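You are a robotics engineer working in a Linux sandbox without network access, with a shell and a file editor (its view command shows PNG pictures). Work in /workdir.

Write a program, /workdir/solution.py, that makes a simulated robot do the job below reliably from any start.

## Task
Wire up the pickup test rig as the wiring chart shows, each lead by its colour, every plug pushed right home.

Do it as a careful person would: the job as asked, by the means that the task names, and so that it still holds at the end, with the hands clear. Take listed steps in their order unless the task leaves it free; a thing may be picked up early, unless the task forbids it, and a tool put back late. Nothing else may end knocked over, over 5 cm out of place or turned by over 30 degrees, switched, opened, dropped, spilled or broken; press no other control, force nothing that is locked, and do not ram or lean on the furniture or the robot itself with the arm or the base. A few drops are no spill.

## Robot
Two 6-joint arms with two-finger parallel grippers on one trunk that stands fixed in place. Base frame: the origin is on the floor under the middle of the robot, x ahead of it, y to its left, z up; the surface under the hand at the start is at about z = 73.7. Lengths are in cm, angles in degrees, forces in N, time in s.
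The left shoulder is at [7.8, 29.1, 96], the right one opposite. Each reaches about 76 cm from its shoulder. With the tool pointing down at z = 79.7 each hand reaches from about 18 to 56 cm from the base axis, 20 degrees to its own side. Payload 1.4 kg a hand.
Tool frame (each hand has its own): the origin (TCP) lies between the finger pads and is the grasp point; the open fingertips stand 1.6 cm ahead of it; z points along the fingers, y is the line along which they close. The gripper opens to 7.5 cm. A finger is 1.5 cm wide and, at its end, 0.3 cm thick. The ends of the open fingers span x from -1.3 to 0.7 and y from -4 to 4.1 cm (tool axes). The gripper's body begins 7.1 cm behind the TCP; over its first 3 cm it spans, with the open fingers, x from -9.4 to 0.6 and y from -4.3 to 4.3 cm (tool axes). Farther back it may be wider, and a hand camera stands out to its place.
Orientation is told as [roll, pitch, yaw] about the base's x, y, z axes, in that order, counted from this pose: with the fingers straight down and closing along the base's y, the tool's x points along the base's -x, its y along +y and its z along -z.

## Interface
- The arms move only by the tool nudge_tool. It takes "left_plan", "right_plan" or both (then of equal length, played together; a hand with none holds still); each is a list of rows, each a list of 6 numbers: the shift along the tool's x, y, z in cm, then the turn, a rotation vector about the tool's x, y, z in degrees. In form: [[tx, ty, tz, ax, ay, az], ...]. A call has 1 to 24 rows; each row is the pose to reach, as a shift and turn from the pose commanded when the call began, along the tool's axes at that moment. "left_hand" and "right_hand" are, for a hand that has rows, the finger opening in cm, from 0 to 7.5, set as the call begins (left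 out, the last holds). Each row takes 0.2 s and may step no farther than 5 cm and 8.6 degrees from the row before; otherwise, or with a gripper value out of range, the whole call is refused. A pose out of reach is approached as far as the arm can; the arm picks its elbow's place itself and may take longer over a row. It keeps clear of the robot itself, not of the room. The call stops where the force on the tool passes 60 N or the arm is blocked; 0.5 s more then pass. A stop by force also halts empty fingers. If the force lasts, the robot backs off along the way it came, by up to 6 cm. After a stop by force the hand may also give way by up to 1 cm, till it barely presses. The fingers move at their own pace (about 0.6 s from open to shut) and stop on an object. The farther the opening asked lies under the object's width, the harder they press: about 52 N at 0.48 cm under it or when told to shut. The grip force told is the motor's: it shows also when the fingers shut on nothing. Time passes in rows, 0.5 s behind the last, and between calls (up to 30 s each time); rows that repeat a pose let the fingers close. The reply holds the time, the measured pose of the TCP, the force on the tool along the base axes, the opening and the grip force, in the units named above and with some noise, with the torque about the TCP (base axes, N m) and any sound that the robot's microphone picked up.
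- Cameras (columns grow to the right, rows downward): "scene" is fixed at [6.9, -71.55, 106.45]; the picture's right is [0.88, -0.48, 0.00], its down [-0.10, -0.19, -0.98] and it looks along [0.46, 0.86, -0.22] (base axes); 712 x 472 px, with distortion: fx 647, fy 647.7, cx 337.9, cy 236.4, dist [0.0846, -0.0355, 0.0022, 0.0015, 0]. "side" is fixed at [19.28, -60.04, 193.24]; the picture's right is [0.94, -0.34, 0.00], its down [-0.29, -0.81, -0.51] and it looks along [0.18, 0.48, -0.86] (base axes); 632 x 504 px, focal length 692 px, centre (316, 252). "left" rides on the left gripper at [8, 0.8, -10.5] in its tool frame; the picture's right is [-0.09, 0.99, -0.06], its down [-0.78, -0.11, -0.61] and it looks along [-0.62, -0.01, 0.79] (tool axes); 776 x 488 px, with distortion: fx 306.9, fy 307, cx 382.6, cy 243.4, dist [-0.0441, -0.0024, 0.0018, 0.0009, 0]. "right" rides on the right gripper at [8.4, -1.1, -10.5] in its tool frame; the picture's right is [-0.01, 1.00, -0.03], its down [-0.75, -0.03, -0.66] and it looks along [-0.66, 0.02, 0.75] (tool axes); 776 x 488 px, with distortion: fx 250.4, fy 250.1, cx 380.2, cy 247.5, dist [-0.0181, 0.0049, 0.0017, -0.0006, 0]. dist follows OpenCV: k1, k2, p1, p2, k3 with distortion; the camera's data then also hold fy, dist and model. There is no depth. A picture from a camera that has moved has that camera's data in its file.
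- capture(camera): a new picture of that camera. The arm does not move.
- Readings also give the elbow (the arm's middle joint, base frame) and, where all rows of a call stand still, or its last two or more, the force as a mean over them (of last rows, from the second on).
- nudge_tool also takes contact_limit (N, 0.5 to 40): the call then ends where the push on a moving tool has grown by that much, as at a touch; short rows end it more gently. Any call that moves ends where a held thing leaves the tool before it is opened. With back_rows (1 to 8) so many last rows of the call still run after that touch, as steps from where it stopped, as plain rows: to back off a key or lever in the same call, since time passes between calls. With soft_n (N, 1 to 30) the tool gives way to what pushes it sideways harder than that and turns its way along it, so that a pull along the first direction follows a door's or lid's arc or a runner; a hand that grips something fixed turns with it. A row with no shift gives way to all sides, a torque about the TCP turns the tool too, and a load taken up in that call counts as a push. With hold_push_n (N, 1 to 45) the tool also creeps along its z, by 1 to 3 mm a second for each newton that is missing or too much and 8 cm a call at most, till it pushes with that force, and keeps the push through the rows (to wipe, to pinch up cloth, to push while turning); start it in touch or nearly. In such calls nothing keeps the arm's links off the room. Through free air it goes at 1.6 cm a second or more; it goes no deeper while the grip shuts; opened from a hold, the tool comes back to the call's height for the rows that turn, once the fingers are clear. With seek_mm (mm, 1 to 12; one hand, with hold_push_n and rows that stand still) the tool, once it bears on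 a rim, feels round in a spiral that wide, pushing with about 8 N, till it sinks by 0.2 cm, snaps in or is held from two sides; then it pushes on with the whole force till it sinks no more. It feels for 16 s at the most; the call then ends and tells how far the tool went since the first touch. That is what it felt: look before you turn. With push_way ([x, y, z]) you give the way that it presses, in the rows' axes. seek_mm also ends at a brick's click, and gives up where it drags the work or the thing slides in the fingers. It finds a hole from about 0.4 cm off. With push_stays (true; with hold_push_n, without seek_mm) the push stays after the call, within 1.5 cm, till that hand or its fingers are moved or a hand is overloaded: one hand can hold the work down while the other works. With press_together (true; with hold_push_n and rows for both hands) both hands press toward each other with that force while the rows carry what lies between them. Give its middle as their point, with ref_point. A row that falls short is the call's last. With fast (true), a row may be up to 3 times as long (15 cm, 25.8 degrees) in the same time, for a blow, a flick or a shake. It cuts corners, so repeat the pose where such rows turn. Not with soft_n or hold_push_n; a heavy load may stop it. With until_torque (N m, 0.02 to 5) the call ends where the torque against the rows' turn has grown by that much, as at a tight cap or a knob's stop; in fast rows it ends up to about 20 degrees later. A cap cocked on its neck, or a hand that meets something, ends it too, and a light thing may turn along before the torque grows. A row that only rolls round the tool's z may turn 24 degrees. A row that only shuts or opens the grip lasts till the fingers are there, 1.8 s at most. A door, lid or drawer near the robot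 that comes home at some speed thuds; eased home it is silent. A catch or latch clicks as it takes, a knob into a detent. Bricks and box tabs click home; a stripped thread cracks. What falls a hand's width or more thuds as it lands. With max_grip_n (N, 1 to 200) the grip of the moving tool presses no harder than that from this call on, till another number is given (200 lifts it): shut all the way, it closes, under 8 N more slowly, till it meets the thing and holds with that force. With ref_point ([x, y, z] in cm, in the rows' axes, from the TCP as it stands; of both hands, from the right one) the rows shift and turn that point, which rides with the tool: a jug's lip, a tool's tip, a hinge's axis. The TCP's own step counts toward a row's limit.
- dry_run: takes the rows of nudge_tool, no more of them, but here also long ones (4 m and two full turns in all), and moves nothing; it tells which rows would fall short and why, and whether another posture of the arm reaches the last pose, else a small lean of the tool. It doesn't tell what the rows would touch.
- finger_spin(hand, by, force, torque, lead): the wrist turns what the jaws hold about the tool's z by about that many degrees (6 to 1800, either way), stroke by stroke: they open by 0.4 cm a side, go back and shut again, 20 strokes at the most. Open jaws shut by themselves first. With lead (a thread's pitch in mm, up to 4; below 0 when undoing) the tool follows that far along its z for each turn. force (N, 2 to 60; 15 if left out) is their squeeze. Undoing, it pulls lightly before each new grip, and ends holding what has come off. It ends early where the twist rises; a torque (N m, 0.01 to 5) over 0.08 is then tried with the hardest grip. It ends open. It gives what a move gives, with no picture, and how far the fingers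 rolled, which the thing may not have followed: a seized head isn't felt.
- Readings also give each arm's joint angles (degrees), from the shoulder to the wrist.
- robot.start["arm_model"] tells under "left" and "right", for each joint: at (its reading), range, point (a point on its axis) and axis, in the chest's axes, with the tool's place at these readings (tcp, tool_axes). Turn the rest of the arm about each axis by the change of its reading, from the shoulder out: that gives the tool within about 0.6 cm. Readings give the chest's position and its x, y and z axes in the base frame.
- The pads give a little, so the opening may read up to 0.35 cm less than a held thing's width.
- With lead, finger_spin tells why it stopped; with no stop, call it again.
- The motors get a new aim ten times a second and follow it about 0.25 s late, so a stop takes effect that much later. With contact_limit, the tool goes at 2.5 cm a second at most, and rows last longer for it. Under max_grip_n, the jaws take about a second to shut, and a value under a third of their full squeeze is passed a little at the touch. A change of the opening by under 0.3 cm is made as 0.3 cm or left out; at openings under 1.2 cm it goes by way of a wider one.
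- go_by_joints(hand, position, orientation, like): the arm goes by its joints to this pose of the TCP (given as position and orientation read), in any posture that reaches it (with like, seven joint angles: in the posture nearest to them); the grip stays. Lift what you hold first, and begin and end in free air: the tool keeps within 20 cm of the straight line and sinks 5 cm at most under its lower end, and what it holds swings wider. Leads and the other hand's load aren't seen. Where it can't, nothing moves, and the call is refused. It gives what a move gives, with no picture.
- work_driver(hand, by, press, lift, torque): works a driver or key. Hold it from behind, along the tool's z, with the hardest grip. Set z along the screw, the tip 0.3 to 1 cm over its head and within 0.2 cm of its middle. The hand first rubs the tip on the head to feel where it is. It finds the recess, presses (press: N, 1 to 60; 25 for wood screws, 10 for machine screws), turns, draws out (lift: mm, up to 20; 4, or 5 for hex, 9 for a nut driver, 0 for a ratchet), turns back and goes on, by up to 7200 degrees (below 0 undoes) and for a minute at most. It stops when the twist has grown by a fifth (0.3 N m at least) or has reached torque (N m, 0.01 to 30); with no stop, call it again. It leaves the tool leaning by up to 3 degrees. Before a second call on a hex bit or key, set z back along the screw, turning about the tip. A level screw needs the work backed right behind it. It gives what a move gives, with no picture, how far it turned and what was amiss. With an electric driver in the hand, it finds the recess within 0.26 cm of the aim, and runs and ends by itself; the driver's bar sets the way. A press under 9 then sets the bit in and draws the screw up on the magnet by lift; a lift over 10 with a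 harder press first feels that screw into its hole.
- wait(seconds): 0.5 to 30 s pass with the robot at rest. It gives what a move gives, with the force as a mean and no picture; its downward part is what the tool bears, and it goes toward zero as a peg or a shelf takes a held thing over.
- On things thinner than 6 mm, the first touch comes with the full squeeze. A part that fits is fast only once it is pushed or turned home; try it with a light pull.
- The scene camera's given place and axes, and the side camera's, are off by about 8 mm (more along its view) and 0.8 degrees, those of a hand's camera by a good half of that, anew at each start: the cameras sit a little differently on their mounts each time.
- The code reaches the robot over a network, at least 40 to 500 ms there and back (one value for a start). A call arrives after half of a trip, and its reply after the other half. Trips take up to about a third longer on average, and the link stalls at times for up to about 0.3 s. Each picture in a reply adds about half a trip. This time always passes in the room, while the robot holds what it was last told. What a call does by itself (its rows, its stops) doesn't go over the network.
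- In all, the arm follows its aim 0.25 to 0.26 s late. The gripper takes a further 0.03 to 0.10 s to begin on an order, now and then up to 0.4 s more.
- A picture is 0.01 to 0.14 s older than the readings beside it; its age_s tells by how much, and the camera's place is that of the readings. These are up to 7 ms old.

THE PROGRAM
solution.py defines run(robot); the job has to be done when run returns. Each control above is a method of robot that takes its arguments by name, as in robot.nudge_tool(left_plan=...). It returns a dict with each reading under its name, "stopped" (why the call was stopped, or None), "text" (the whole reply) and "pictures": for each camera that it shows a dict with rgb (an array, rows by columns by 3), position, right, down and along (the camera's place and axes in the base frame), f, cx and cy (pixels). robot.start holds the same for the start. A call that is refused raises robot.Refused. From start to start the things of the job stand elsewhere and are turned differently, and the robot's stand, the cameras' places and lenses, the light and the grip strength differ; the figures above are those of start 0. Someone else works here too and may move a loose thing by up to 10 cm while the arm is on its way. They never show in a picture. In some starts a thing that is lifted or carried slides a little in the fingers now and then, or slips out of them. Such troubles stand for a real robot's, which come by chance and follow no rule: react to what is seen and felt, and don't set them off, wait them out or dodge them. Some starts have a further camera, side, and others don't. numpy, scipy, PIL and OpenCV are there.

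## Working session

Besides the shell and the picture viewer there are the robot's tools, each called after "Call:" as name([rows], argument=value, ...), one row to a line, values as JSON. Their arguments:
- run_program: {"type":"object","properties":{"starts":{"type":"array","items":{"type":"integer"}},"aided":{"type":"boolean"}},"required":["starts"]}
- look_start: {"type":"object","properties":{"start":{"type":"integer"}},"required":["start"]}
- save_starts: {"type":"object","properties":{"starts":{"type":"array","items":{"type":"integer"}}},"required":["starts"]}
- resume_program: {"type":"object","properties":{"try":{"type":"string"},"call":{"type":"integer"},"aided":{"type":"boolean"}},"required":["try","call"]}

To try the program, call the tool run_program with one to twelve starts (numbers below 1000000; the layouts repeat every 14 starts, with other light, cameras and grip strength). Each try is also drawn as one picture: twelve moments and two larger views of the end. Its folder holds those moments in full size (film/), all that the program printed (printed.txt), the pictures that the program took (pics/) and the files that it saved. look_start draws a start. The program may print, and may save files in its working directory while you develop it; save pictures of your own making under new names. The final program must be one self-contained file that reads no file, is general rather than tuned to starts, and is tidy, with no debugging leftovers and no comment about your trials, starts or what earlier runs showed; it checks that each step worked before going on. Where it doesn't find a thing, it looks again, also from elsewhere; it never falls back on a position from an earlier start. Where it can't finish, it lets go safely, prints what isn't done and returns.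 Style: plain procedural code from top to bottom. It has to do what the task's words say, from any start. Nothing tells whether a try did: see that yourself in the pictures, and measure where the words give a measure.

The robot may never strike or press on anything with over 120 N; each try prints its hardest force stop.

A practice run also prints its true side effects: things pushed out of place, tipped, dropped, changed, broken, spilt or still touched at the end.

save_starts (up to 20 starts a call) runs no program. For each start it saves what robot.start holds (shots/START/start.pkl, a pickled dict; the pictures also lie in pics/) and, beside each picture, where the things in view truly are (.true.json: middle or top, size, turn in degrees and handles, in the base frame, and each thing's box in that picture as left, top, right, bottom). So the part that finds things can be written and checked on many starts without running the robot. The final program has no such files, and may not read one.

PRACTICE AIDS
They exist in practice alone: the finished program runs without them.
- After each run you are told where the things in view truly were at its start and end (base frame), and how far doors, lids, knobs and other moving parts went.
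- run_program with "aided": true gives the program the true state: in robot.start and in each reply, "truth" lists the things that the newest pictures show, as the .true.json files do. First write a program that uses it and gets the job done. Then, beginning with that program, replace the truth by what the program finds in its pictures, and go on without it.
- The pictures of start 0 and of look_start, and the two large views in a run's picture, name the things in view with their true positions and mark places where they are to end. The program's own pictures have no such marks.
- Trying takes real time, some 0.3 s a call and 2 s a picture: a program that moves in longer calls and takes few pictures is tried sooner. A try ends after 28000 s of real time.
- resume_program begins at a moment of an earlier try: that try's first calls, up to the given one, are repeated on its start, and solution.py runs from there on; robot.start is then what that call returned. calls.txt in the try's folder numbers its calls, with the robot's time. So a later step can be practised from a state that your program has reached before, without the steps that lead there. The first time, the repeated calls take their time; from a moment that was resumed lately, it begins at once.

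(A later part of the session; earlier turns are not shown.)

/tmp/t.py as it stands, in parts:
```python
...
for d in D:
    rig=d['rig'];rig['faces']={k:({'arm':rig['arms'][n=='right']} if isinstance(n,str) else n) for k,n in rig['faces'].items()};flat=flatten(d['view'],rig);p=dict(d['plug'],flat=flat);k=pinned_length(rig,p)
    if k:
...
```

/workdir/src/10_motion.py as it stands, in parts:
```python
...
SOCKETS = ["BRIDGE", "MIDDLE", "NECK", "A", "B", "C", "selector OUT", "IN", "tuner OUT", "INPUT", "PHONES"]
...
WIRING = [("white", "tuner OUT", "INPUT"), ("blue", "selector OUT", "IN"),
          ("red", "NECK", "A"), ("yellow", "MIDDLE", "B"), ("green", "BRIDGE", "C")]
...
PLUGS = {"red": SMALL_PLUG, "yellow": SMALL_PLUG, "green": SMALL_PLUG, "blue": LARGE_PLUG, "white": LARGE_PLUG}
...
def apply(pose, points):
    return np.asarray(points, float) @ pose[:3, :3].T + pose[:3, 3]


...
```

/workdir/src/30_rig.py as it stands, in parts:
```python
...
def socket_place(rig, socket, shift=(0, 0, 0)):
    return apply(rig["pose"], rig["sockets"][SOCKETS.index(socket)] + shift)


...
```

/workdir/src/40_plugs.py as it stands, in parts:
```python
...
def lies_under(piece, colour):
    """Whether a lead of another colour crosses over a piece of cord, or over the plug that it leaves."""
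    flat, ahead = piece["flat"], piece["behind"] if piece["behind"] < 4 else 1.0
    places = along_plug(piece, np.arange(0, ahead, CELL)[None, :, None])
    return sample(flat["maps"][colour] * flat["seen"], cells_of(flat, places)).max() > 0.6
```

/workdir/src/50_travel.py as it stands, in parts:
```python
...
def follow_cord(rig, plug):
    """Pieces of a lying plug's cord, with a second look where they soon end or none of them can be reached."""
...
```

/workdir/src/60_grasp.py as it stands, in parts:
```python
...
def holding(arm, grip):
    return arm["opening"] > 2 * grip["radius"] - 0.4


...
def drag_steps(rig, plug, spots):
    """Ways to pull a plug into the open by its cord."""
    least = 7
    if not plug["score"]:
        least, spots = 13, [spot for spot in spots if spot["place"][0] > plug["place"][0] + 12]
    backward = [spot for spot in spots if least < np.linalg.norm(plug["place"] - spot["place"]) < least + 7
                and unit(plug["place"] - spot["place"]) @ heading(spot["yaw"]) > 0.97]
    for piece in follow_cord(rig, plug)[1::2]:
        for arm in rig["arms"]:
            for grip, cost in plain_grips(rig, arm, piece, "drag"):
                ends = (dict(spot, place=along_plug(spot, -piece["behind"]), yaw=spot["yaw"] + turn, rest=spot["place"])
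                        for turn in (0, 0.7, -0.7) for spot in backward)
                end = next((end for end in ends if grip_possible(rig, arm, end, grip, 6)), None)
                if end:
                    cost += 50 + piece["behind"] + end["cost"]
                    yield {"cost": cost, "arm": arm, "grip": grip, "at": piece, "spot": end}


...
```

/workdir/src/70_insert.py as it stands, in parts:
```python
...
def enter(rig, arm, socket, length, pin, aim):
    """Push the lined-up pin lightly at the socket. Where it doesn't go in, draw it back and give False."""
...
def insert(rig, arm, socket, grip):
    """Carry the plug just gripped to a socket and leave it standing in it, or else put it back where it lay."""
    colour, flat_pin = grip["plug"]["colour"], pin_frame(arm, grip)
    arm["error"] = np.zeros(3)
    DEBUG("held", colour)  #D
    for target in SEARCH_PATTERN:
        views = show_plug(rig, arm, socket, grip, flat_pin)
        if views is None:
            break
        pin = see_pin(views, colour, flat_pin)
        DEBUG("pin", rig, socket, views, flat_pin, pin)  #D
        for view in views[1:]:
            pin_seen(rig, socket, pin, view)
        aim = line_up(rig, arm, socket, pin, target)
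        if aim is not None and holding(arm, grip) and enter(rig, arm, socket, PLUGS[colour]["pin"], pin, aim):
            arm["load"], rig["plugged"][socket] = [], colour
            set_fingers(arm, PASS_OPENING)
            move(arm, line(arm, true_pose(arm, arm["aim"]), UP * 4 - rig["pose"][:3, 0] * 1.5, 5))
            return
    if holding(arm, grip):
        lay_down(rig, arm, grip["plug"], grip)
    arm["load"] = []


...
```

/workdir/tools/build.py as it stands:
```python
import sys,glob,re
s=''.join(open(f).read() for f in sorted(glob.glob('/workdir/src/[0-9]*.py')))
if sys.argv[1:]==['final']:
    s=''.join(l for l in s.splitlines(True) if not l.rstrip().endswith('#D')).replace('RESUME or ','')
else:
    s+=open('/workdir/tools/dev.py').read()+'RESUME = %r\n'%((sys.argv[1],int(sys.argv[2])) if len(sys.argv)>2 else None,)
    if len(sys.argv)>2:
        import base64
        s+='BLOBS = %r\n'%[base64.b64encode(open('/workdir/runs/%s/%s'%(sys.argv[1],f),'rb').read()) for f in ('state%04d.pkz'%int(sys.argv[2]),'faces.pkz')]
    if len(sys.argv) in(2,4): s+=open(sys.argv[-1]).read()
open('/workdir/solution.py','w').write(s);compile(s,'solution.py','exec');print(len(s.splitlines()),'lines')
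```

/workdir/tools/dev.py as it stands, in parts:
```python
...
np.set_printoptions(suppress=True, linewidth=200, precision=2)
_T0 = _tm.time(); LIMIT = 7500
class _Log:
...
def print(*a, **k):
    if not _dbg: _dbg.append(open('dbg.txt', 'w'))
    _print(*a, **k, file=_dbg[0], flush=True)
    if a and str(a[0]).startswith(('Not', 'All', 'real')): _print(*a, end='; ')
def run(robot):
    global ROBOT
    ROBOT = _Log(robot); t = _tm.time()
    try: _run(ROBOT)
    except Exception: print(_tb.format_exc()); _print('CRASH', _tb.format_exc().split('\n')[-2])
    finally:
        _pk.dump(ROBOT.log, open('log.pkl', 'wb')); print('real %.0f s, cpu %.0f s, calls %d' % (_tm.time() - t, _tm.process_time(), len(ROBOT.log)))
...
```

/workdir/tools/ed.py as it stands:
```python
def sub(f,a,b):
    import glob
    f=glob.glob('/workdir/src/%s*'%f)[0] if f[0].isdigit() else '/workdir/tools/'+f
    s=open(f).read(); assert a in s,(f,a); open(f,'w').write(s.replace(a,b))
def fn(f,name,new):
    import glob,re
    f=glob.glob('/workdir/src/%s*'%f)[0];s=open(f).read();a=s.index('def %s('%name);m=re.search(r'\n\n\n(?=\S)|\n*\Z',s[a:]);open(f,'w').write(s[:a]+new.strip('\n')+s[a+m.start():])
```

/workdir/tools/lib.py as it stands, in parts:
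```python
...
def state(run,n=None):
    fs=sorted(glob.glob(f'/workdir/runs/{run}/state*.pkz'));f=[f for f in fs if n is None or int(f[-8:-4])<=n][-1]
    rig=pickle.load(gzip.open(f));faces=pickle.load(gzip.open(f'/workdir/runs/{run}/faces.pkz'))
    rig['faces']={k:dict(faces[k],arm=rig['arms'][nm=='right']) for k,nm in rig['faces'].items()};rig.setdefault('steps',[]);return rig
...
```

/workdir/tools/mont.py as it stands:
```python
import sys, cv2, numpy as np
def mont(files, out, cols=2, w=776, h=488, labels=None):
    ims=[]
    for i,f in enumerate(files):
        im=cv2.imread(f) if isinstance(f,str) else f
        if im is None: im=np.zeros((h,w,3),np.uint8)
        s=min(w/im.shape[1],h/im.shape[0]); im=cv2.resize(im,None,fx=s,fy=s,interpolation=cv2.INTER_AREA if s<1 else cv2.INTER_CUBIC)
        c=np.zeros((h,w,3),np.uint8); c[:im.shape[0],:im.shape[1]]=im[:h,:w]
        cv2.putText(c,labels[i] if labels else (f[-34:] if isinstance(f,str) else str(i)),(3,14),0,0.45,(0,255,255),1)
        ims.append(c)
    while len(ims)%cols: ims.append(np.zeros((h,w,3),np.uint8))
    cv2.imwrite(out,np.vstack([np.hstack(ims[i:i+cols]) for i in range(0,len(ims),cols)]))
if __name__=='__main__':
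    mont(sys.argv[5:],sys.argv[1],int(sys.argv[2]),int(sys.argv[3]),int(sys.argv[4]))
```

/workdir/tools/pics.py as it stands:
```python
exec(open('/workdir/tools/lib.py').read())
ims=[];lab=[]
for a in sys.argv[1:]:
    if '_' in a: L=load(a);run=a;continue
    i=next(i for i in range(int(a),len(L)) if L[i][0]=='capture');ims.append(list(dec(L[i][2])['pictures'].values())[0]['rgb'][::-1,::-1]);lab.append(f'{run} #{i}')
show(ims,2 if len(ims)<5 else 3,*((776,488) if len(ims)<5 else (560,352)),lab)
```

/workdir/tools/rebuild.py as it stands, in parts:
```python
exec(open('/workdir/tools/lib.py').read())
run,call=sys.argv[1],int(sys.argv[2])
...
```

View /workdir/view/a.png

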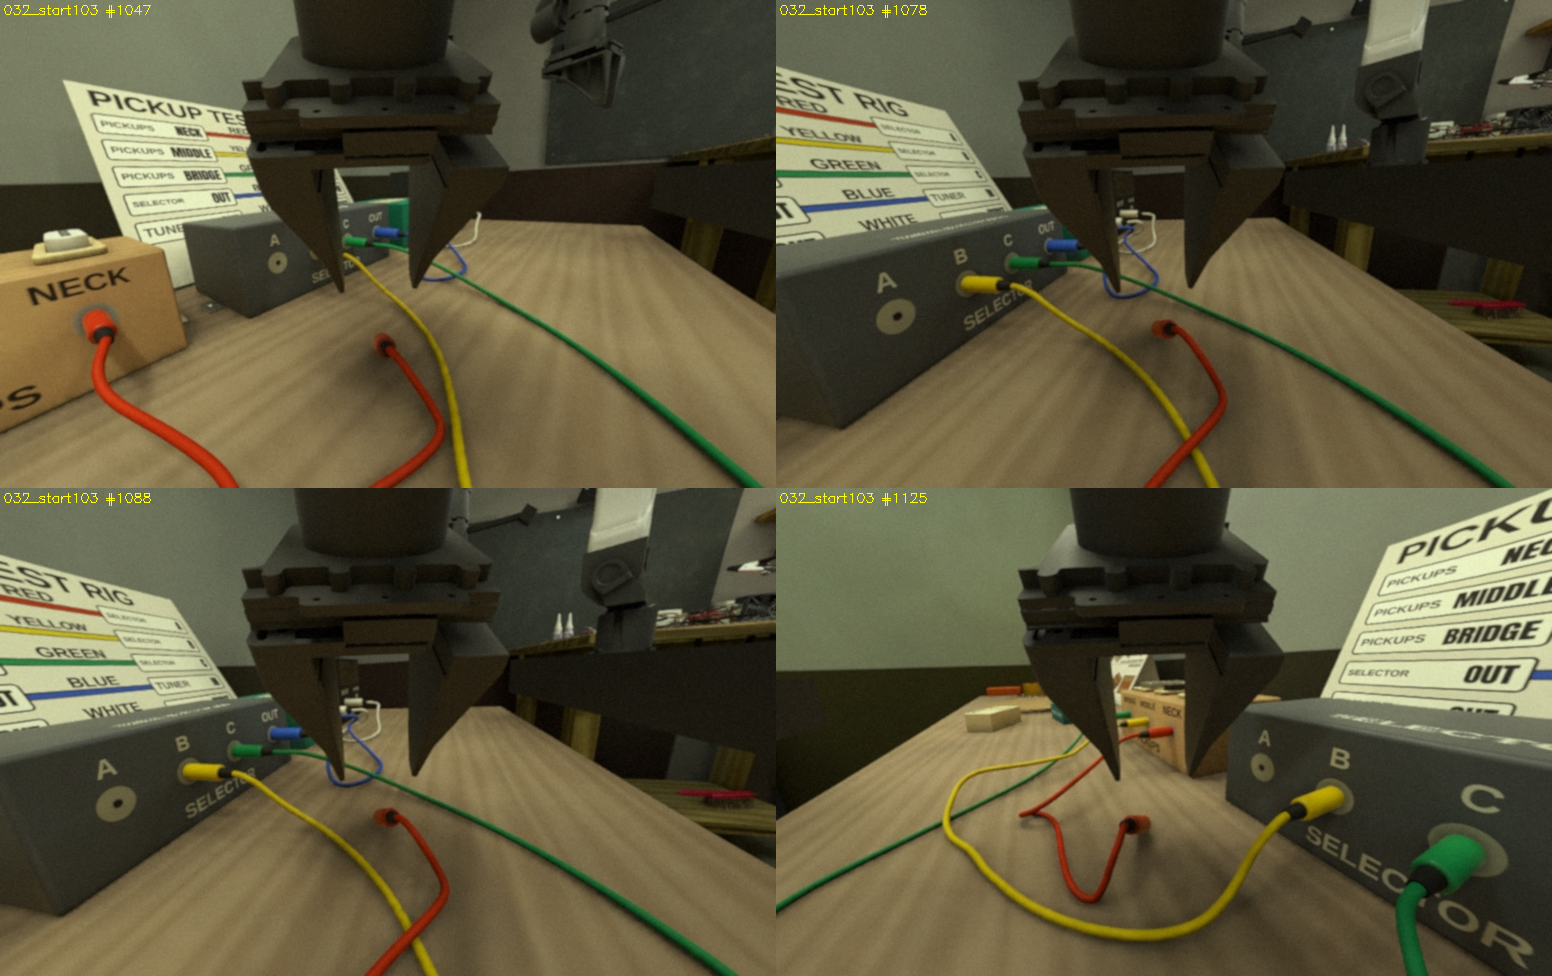

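```bash
cd /workdir && python3 - <<'E'
exec(open('/workdir/tools/ed.py').read())
sub('70','''        if aim is not None and holding(arm, grip) and enter(rig, arm, socket, PLUGS[colour]["pin"], pin, aim):
''','''        if aim is None or not holding(arm, grip):
            continue
        if enter(rig, arm, socket, PLUGS[colour]["pin"], pin, aim) or not holding(arm, grip):
''')
exec(open('/workdir/tools/lib.py').read())
rig=state('029_start104');print(rig['plugged'],rig['home'],[(p['colour'],p['place']) for p in rig['loose']])
E
ls runs/029_start104; cat tools/rebuild.py | head -30; cat runs/029_start104/printed.txt
```

```text
{'tuner OUT': 'white', 'INPUT': 'white', 'selector OUT': 'blue', 'IN': 'blue', 'NECK': 'red', 'A': 'red', 'MIDDLE': 'yellow'} {'A', 'MIDDLE', 'IN', 'NECK', 'tuner OUT', 'selector OUT', 'INPUT'} [('blue', array([19.81, 36.1 , 75.57])), ('blue', array([25.52, 38.87, 75.57])), ('red', array([15.76, 46.47, 75.42])), ('white', array([21.87, 31.93, 75.57])), ('green', array([19.8 , 11.8 , 75.42])), ('red', array([18.31, 48.82, 75.42])), ('green', array([15.57,  5.61, 75.42])), ('white', array([22.9 , 22.35, 75.57])), ('green', array([15.98,  6.44, 75.55])), ('yellow', array([32.57, -1.34, 75.42])), ('yellow', array([33.51, -2.68, 75.55])), ('green', array([19.97, 10.86, 75.42])), ('green', array([15.84,  4.39, 75.42]))]
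calls.txt
faces.pkz
film
film.png
pics
printed.txt
solution.py
state0800.pkz
exec(open('/workdir/tools/lib.py').read())
run,call=sys.argv[1],int(sys.argv[2])
class F: start=pickle.load(open('/workdir/shots/%s/start.pkl'%run.split('start')[1],'rb'))
left,right=make_arm(F,'left'),make_arm(F,'right');left['other'],right['other']=right,left
guess = np.array([50, 0, BENCH_GUESS + SOCKET_HEIGHT])
rig = {"arms": [left, right], "pose": frame(np.eye(3), guess), "yaw": 0.0, "bench": BENCH_GUESS,"sockets": socket_places(SOCKET_GAPS), "fit": np.r_[guess, np.zeros(12)],"clutter": np.full(MAP_SIZE, 0.1, np.float32),"faces": {}, "loose": [], "steps": [], "plugged": {}, "gaps": {}, "home": set()}
P=fpics(run);it=iter(P)
def travel(rig,arm,pose,opening=None): arm['opening']=min(opening,7.49);return True
def look(arm):
    v=fview(rig,next(it)[1],arm['opening']);assert v['arm'] is arm;return v
views=[];assert all(survey(rig,a,views) for a in rig['arms'])
for c,*ends in WIRING:
    for s in ends:
        if c in sys.argv[3:] or s in sys.argv[3:]: rig['plugged'][s]=c;rig['home'].add(s)
for a in rig['arms']: a['robot']=None;a['adrift']=True
rig['rebuilt']=True
faces=rig['faces'];rig['faces']={k:f['arm']['name'] for k,f in faces.items()}
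pickle.dump({k:dict(f,arm=None) for k,f in faces.items()},g:=gzip.open(f'/workdir/runs/{run}/faces.pkz','wb',1));g.close()
pickle.dump(rig,g:=gzip.open(f'/workdir/runs/{run}/state%04d.pkz'%call,'wb',1));g.close()
Not done: yellow plug in B
```

```bash
cd /workdir && python3 tools/build.py 029_start104 800 && sed -i 's/LIMIT = 7500/LIMIT = 900/' solution.py
```

```text
1756 lines
```

Call:
resume_program(try="runs/029_start104", call=800, aided=true)

```text
start 104: the program ran to its end; ended at 1218 s after 0 calls; force stops 0; side effects: none; picture: runs/033_start104/film.png
truly, at the start (base frame, cm): red lead middle [26.6, 44.9, 75.4]; red jack plug middle [16.1, 46.6, 75.6], turned 74.0 degrees; red jack plug middle [18.5, 48.9, 75.5], turned 84.0 degrees; yellow lead middle [31.3, -15.3, 75.4]; yellow jack plug middle [33.1, -0.9, 75.5], turned -11.0 degrees; yellow jack plug middle [34.0, -2.7, 75.5], turned -2.0 degrees; green lead middle [24.3, -7.7, 75.2]; green jack plug middle [16.5, 6.1, 75.5], turned 2.0 degrees; green jack plug middle [20.4, 12.0, 75.5], turned 40.0 degrees; blue lead middle [32.8, 34.8, 75.8]; blue jack plug middle [19.5, 36.3, 75.7], turned 77.0 degrees; blue jack plug middle [25.1, 39.4, 75.7], turned 61.0 degrees; white lead middle [33.0, 26.0, 75.8]; white jack plug middle [22.6, 23.2, 75.7], turned 61.0 degrees; white jack plug middle [21.4, 32.6, 75.7], turned 74.0 degrees
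truly, at the end (base frame, cm): red lead middle [36.9, 22.8, 77.3]; red jack plug middle [44.2, 16.9, 79.2], turned -91.0 degrees; red jack plug middle [44.4, 28.9, 79.2], turned -91.0 degrees; yellow lead middle [33.2, 17.1, 76.1]; yellow jack plug middle [44.5, 34.9, 79.2], turned -90.0 degrees; yellow jack plug middle [42.2, 0.9, 75.5], turned -102.0 degrees; green lead middle [23.6, -6.0, 75.3]; green jack plug middle [15.8, 8.6, 75.5], turned -10.0 degrees; green jack plug middle [20.0, 12.6, 75.5], turned 26.0 degrees; blue lead middle [35.3, -2.7, 77.2]; blue jack plug middle [44.4, 1.6, 79.2], turned -91.0 degrees; blue jack plug middle [44.3, -8.4, 79.2], turned -91.0 degrees; white lead middle [35.1, -15.7, 78.0]; white jack plug middle [44.0, -24.1, 79.2], turned -90.0 degrees; white jack plug middle [44.2, -13.8, 79.2], turned -91.0 degrees; cream pickup box middle [26.9, 63.7, 76.7], turned -97.0 degrees
CRASH TimeoutError
real 0 s, cpu 2 s, calls 1;
```

```bash
cd /workdir && sed -i 's/^    global ROBOT$/    global ROBOT, _T0; _T0 = _tm.time()/' tools/dev.py && python3 tools/build.py 029_start104 800 && sed -i 's/LIMIT = 7500/LIMIT = 1100/' solution.py && grep -n "_T0" solution.py | cut -c1-120
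```

```text
1756 lines
1684:_T0 = _tm.time(); LIMIT = 1100
1693:        if _tm.time() - _T0 > LIMIT: raise TimeoutError
1710:    global ROBOT, _T0; _T0 = _tm.time()
```

Call:
resume_program(try="runs/029_start104", call=800, aided=true)

```text
start 104: the program ran to its end; ended at 2038 s after 578 calls; force stops 0; side effects: none; picture: runs/034_start104/film.png
truly, at the start (base frame, cm): red lead middle [26.6, 44.9, 75.4]; red jack plug middle [16.1, 46.6, 75.6], turned 74.0 degrees; red jack plug middle [18.5, 48.9, 75.5], turned 84.0 degrees; yellow lead middle [31.3, -15.3, 75.4]; yellow jack plug middle [33.1, -0.9, 75.5], turned -11.0 degrees; yellow jack plug middle [34.0, -2.7, 75.5], turned -2.0 degrees; green lead middle [24.3, -7.7, 75.2]; green jack plug middle [16.5, 6.1, 75.5], turned 2.0 degrees; green jack plug middle [20.4, 12.0, 75.5], turned 40.0 degrees; blue lead middle [32.8, 34.8, 75.8]; blue jack plug middle [19.5, 36.3, 75.7], turned 77.0 degrees; blue jack plug middle [25.1, 39.4, 75.7], turned 61.0 degrees; white lead middle [33.0, 26.0, 75.8]; white jack plug middle [22.6, 23.2, 75.7], turned 61.0 degrees; white jack plug middle [21.4, 32.6, 75.7], turned 74.0 degrees
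truly, at the end (base frame, cm): red lead middle [37.0, 22.8, 77.2]; red jack plug middle [44.2, 16.9, 79.2], turned -91.0 degrees; red jack plug middle [44.4, 28.9, 79.2], turned -91.0 degrees; yellow lead middle [34.2, 20.9, 76.9]; yellow jack plug middle [44.5, 34.9, 79.2], turned -91.0 degrees; yellow jack plug middle [44.1, 12.2, 79.2], turned 90.0 degrees; green lead middle [33.8, 16.3, 76.9]; green jack plug middle [44.6, 40.9, 79.2], turned -89.0 degrees; green jack plug middle [44.0, 7.5, 79.2], turned -90.0 degrees; blue lead middle [35.9, -2.3, 77.4]; blue jack plug middle [44.4, 1.6, 79.2], turned -91.0 degrees; blue jack plug middle [44.3, -8.4, 79.2], turned -91.0 degrees; white lead middle [36.8, -14.0, 78.0]; white jack plug middle [44.0, -24.1, 79.2], turned -91.0 degrees; white jack plug middle [44.2, -13.8, 79.2], turned -91.0 degrees; cream pickup box middle [26.9, 63.7, 76.7], turned -97.0 degrees
All ten plugs are home.; real 995 s, cpu 33 s, calls 579;
```

```bash
cd /workdir; grep -E "^==|plan|NOTE|gap|hold|width|lost|carried|gathered" runs/034_start104/dbg.txt | cut -c1-150 | head -90
```

```text
== step ('yellow', 0) #800 t 1217.8 cpu 1
NOTE pinned 4
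NOTE pinned 4
NOTE pinned 4
 plan left [41.73  1.11 75.55] tilt 0 rev 0 -> DRAG4 (array([31.89, 15.11]), -45) cost 64 cpu 2
  width 0.22
NOTE held back [  7.8  -7.4 -19.1] [-0.61  5.42  0.92 -9.91  0.57 -0.67]
NOTE held back [ -1.    0.5 -21.5] [ 0.03  5.05  3.41 -6.72  0.   -0.02]
  gathered 0.22 [ 2.8 -2.3 -4.7]
NOTE held back [ -2.4   0.5 -22.1] [-0.13  4.65  3.49 -5.6  -0.08 -0.01]
  carried 0.22 [-0.1 -1.2  2.3]
== step ('yellow', 1) #833 t 1266.2 cpu 2
NOTE pinned 4
NOTE pinned 4
NOTE pinned 4
 plan right [42.15  0.88 75.55] tilt 0 rev 0 -> DRAG4 (array([31.89, 13.61]), -45) cost 93 cpu 8
  width 0.25
NOTE held back [  2.4   0.1 -12.7] [-0.76  3.85  2.09 -4.88  0.93 -0.32]
NOTE held back [ -1.8  -1.4 -18.5] [-0.06  4.13  2.46 -3.8   0.6   0.05]
  gathered 0.29 [ 1.9  1.4 -1.7]
NOTE held back [ 4.2 -9.3 -1.1] [-3.53  0.29  1.02  2.04  8.27 -0.95]
  carried 0.29 [ 2.6 -5.2 -0.9]
== step ('yellow', 2) #916 t 1372.0 cpu 8
NOTE pinned 4
NOTE pinned 4
NOTE pinned 4
 plan left [41.69  0.98 75.55] tilt 35 rev 0 ->  B cost 102 cpu 10
  width 1.4
== step ('yellow', 3) #951 t 1428.5 cpu 11
NOTE pinned 4
NOTE pinned 4
NOTE pinned 4
 plan left [42.33  1.95 75.55] tilt 0 rev 0 -> DRAG10 (array([27.65, 16.35]), -45) cost 100 cpu 12
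  width 0.22
  carried 0.22 [-0.2  0.   1.7]
== step ('yellow', 4) #978 t 1463.6 cpu 12
 plan left [31.35  7.28 75.55] tilt 35 rev 0 ->  B cost 3 cpu 12
  width 1.01
  gap B -0.18 [1.48 0.82] (23, 32) #1020 TRUE [44.1, 12.2, 79.2] 181 91
== step ('green', 0) #1020 t 1525.2 cpu 13
 plan left [19.81 12.5  75.55] tilt -15 rev 1 -> roll-20 (array([35.,  9.]), 30) cost 32 cpu 14
  width 1.01
  carried 1.01 [ 0.  -0.3 -0.3]
== step ('green', 1) #1046 t 1560.8 cpu 15
 plan left [35.21  8.88 75.55] tilt 35 rev 0 ->  C cost 2 cpu 15
  width 0.97
  gap C -0.18 [1.03 0.58] (22, 33) #1086 TRUE [44.0, 7.5, 79.2] 4 91
== step ('green', 2) #1086 t 1621.2 cpu 16
 plan right [ 17.3 -11.7  75.4] tilt 25 rev 0 -> DRAG6 (array([ 36.04, -25.7 ]), 110) cost 89 cpu 21
== step ('green', 3) #1164 t 1734.3 cpu 21
 plan right [ 17.3 -10.7  75.4] tilt -15 rev 1 -> DRAG6 (array([ 36.53, -27.03]), 95) cost 88 cpu 25
  width 0.25
  carried 0.22 [ 0.5 -0.5  0.4]
== step ('green', 4) #1243 t 1843.2 cpu 25
 plan left [23.64 -6.65 75.55] tilt -15 rev 1 ->  (array([32. , 40.5]), 105) cost 34 cpu 27
  width 1.01
  gathered 1.01 [ 0.9 -0.1  0.1]
  carried 1.01 [-0.1 -1.1  0.5]
== step ('green', 5) #1279 t 1898.1 cpu 28
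 plan left [33.1  36.88 75.55] tilt 35 rev 0 ->  BRIDGE cost 3 cpu 28
  width 1.01
  gap BRIDGE 0.46 [1.35 0.75] (32, 44) #1324 TRUE [44.0, 40.9, 79.1] 4 92
  hold (61, -45, 44)
  gap BRIDGE -0.14 [1.49 0.72] (32, 44) #1341 TRUE [44.6, 40.9, 79.2] 1 91
== step ('check', 0) #1341 t 1993.0 cpu 30
  gap INPUT -0.14 [1.5  0.86] (31, 44) #1347 TRUE [44.0, -24.1, 79.2] -1 90
  gap tuner OUT -0.14 [1.42 0.87] (21, 33) #1350 TRUE [44.2, -13.8, 79.2] -1 90
  gap IN -0.14 [1.54 0.91] (23, 29) #1353 TRUE [44.3, -8.4, 79.2] -1 90
  gap selector OUT -0.22 [1.46 0.83] (26, 43) #1358 TRUE [44.4, 1.6, 79.2] -1 90
  gap C -0.26 [0.99 0.53] (21, 33) #1361 TRUE [44.0, 7.5, 79.2] 0 90
  gap B -0.18 [1.38 0.78] (17, 32) #1364 TRUE [44.1, 12.2, 79.2] 180 90
  gap A -0.22 [1.33 0.7 ] (20, 33) #1367 TRUE [44.2, 16.9, 79.2] -1 90
  gap NECK -0.22 [1.56 0.78] (28, 40) #1370 TRUE [44.4, 28.9, 79.2] -1 90
  gap MIDDLE -0.18 [1.65 0.9 ] (30, 41) #1373 TRUE [44.5, 34.9, 79.2] -1 90
  gap BRIDGE -0.14 [1.44 0.69] (32, 44) #1376 TRUE [44.6, 40.9, 79.2] 1 91
== end () #1378 t 2038.1 cpu 33
```

```bash
cd /workdir && OMP_NUM_THREADS=1 python3 tools/pics.py 034_start104 0 33 116 151 286 364; sed -n 1,22p runs/034_start104/dbg.txt | cut -c1-200
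```

```text
== step ('yellow', 0) #800 t 1217.8 cpu 1
  settled [ 0.1  -0.07  0.06 -0.09  0.02 -0.  ] None
  settled [-0.06  0.04 -0.05  0.11  0.02 -0.06] None
  seen yellow [41.73  1.11 75.55] -12 s0.91 #807
NOTE pinned 4
  room 0.02
NOTE pinned 4
NOTE pinned 4
 plan left [41.73  1.11 75.55] tilt 0 rev 0 -> DRAG4 (array([31.89, 15.11]), -45) cost 64 cpu 2
  grip {'tilt': 0.0, 'reversed': 0.0, 'roll': 0.0, 'radius': 0.22, 'aside': -0.15, 'along': 0.0, 'opening': 1.54, 'crowding': 0.03} TRUE [42.2, 0.9, 75.5] -12 90
    down 0.1 [-0.04  0.04  1.64] [-2.7  0.1  7.7]
    down 0.6 [-0.05  0.03  1.55] [-3.6  2.7 10.3]
  width 0.22
NOTE held back [  7.8  -7.4 -19.1] [-0.61  5.42  0.92 -9.91  0.57 -0.67]
  settled [-0.08 -0.53 -0.56  1.71 -0.15  0.1 ] None
NOTE held back [ -1.    0.5 -21.5] [ 0.03  5.05  3.41 -6.72  0.   -0.02]
  gathered 0.22 [ 2.8 -2.3 -4.7]
  settled [ 0.09 -0.09 -0.16  0.33  0.05  0.09] None
NOTE held back [ -2.4   0.5 -22.1] [-0.13  4.65  3.49 -5.6  -0.08 -0.01]
  carried 0.22 [-0.1 -1.2  2.3]
  settled [ 0.02 -0.01  0.08 -0.29  0.01  0.03] None
```

View /workdir/view/a.png

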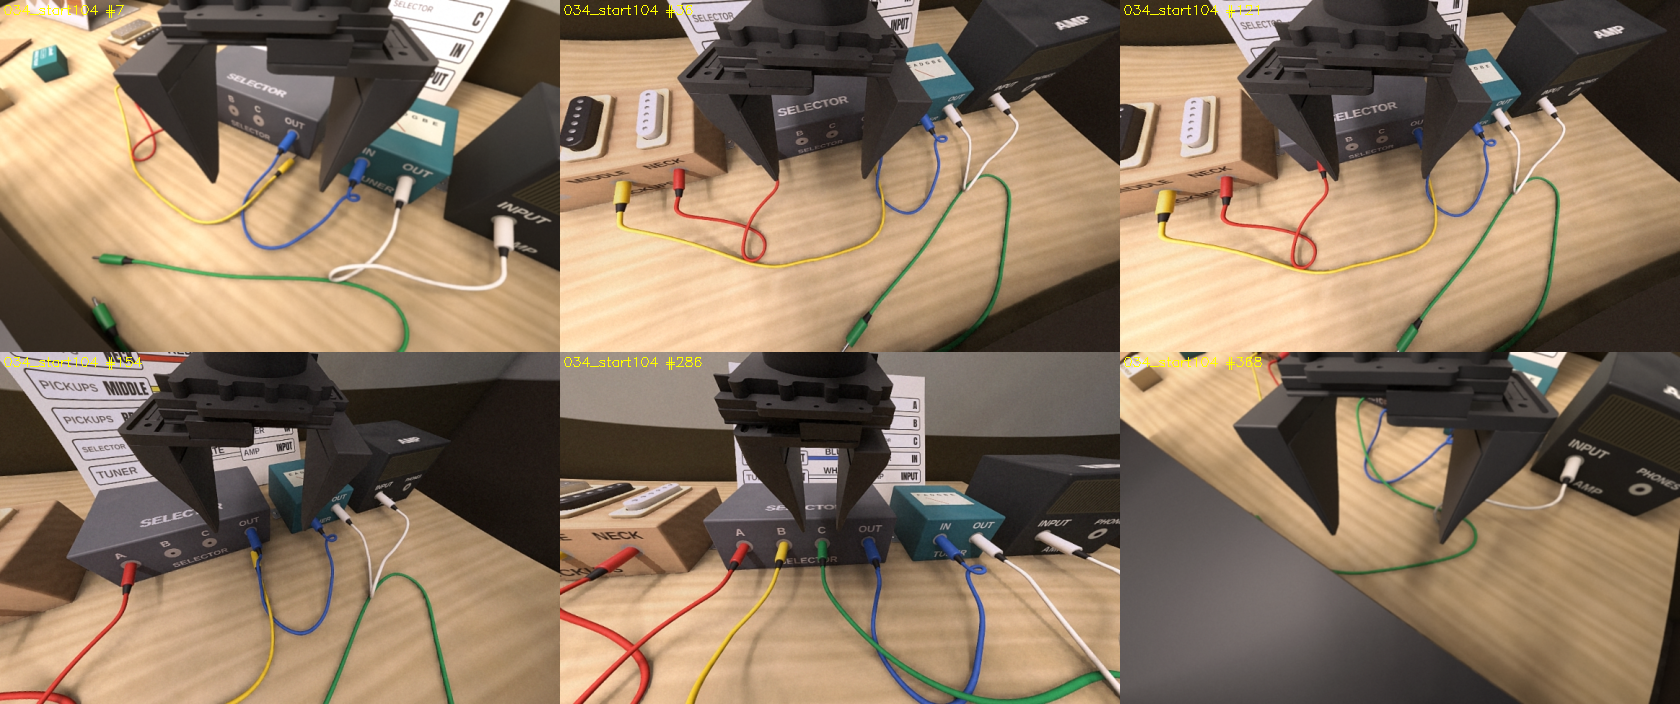

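```bash
cd /workdir && python3 - <<'E'
exec(open('/workdir/tools/ed.py').read())
fn('50','pinned_length','''def overhung(rig, place, reach):
    """Whether a place lies beneath a fitted plug or its cord, no farther out from the rig than a reach."""
    x, y, _ = apply(np.linalg.inv(rig["pose"]), place)
    return x > -reach and any(abs(y - rig["sockets"][SOCKETS.index(socket), 1]) < 2.5 for socket in rig["plugged"])


def pinned_length(rig, plug):
    """How much of a lead's end is better drawn out than lifted: what lies beneath a fitted plug,
    and what passes under a lead that hangs far from its sockets, since lifting that would link the two."""
    def distance(place, socket):
        return np.linalg.norm((place - socket_place(rig, socket, (-3, 0, 0)))[:2])

    length = 4.0 * overhung(rig, plug["place"], 6)
    ends = [socket_place(rig, socket) for colour, *row in WIRING if colour == plug["colour"] for socket in row]
    for colour in {colour for socket, colour in rig["plugged"].items()
                   if distance(plug["place"], socket) < 20 and min(distance(end, socket) for end in ends) > 23}:
        over = [piece["behind"] for piece in follow_cord(rig, plug)[:12] if lies_under(piece, colour)]
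        length = max([length, *np.add(over, 2.5)])
    return length
''')
sub('60','''cost += 50 + piece["behind"] + end["cost"]''','''cost += 50 + piece["behind"] + end["cost"] + 40 * overhung(rig, piece["place"], 12)''')
E
grep -n -A8 "== step ('green', 0) #1020" runs/034_start104/dbg.txt | cut -c1-200; grep -n "TRUNK_FRONT" src/10_motion.py src/50_travel.py | head -4; sed -n '/^def overhung/,/^def earlier/p' src/50_travel.py; OMP_NUM_THREADS=1 timeout 550 python3 /tmp/t.py
```

```text
100:== step ('green', 0) #1020 t 1525.2 cpu 13
101-  seen green [19.81 12.5  75.55] 114 s0.66 #1023
102-  seen green [19.9  12.6  75.55] 114 s0.62 #1026
103-  room 0.00
104- plan left [19.81 12.5  75.55] tilt -15 rev 1 -> roll-20 (array([35.,  9.]), 30) cost 32 cpu 14
105-  seen green [19.57 12.17 75.55] 116 s0.89 #1030
106-  seen green [15.05  7.93 75.55] 78 s0.40 #1030
107-  grip {'tilt': -15.0, 'reversed': 1.0, 'roll': -20.0, 'radius': 0.55, 'aside': 0.0, 'along': 0.0, 'opening': 2.5, 'crowding': 0.0} TRUE [20.0, 12.6, 75.5] 116 90
108-    down 0.1 [-0.03  0.05  0.81] [ 2.1 -0.5  8.6]
src/10_motion.py:27:BENCH_GUESS, TRUNK_FRONT = 74.0, 16.5
src/50_travel.py:27:    gaps.append(box_distance(balls, [-30, -43.5, 0], [TRUNK_FRONT, 43.5, 85.5]))
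src/50_travel.py:221:        if len(pieces) < 10 or max(piece["place"][0] for piece in pieces) < TRUNK_FRONT + 7:
src/50_travel.py:222:            spot = np.maximum(along_plug(pieces[-1], -3)[:2], [TRUNK_FRONT + 10, -np.inf])
def overhung(rig, place, reach):
    """Whether a place lies beneath a fitted plug or its cord, no farther out from the rig than a reach."""
    x, y, _ = apply(np.linalg.inv(rig["pose"]), place)
    return x > -reach and any(abs(y - rig["sockets"][SOCKETS.index(socket), 1]) < 2.5 for socket in rig["plugged"])


def pinned_length(rig, plug):
    """How much of a lead's end is better drawn out than lifted: what lies beneath a fitted plug,
    and what passes under a lead that hangs far from its sockets, since lifting that would link the two."""
    def distance(place, socket):
        return np.linalg.norm((place - socket_place(rig, socket, (-3, 0, 0)))[:2])

    length = 4.0 * overhung(rig, plug["place"], 6)
    ends = [socket_place(rig, socket) for colour, *row in WIRING if colour == plug["colour"] for socket in row]
    for colour in {colour for socket, colour in rig["plugged"].items()
                   if distance(plug["place"], socket) < 20 and min(distance(end, socket) for end in ends) > 23}:
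        over = [piece["behind"] for piece in follow_cord(rig, plug)[:12] if lies_under(piece, colour)]
        length = max([length, *np.add(over, 2.5)])
    return length


def earlier_steps(rig, plug):
029_start104 833 yellow [42.  1.] 4.0 ['drag', 'left', 0] 77 12.4 [30.  4.] -> [29. 23.] [35. 12.]
029_start104 805 yellow [42.  1.] 4.0 ['drag', 'left', 0] 73 12.4 [30.  5.] -> [29. 23.] [35. 12.]
029_start103 640 yellow [ 43. -26.] 6.9 ['drag', 'right', 0] 82 10.4 [ 35. -28.] -> [ 31. -11.] [ 38. -18.]
029_start103 640 yellow [52.  1.] 4.0 ['drag', 'left', 0] 77 14.4 [40. -5.] -> [28.  3.] [42.  3.]
029_start103 597 yellow [ 42. -27.] 6.9 ['drag', 'right', 0] 74 8.4 [ 39. -34.] -> [32. -8.] [ 36. -15.]
025_start20 635 yellow [33. -0.] 14.9 ['drag', 'left', 0] 83 18.4 [ 33. -15.] -> [40. 25.] [35.  8.]
025_start20 659 yellow [33. -1.] 14.9 ['drag', 'left', 0] 91 20.4 [ 31. -15.] -> [40. 27.] [35.  8.]
026_start28 1025 yellow [ 43. -10.] 8.9 ['drag', 'right', 0] 106 12.4 [ 46. -20.] -> [26.  6.] [35. -3.]
026_start34 738 yellow [34. -3.] 14.9 ['drag', 'left', 1] 82 18.4 [ 33. -21.] -> [24. 25.] [29.  8.]
027_start47 570 yellow [ 44. -25.] 11.9 ['drag', 'right', 0] 79 12.4 [ 37. -35.] -> [30. -6.] [ 36. -16.]
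027_start47 586 yellow [ 43. -24.] 12.9 ['drag', 'right', 0] 81 14.4 [ 37. -37.] -> [29. -4.] [ 36. -16.]
6
```

```bash
cd /workdir && python3 tools/build.py && sed -i 's/LIMIT = 7500/LIMIT = 6500/' solution.py
```

```text
1761 lines
```

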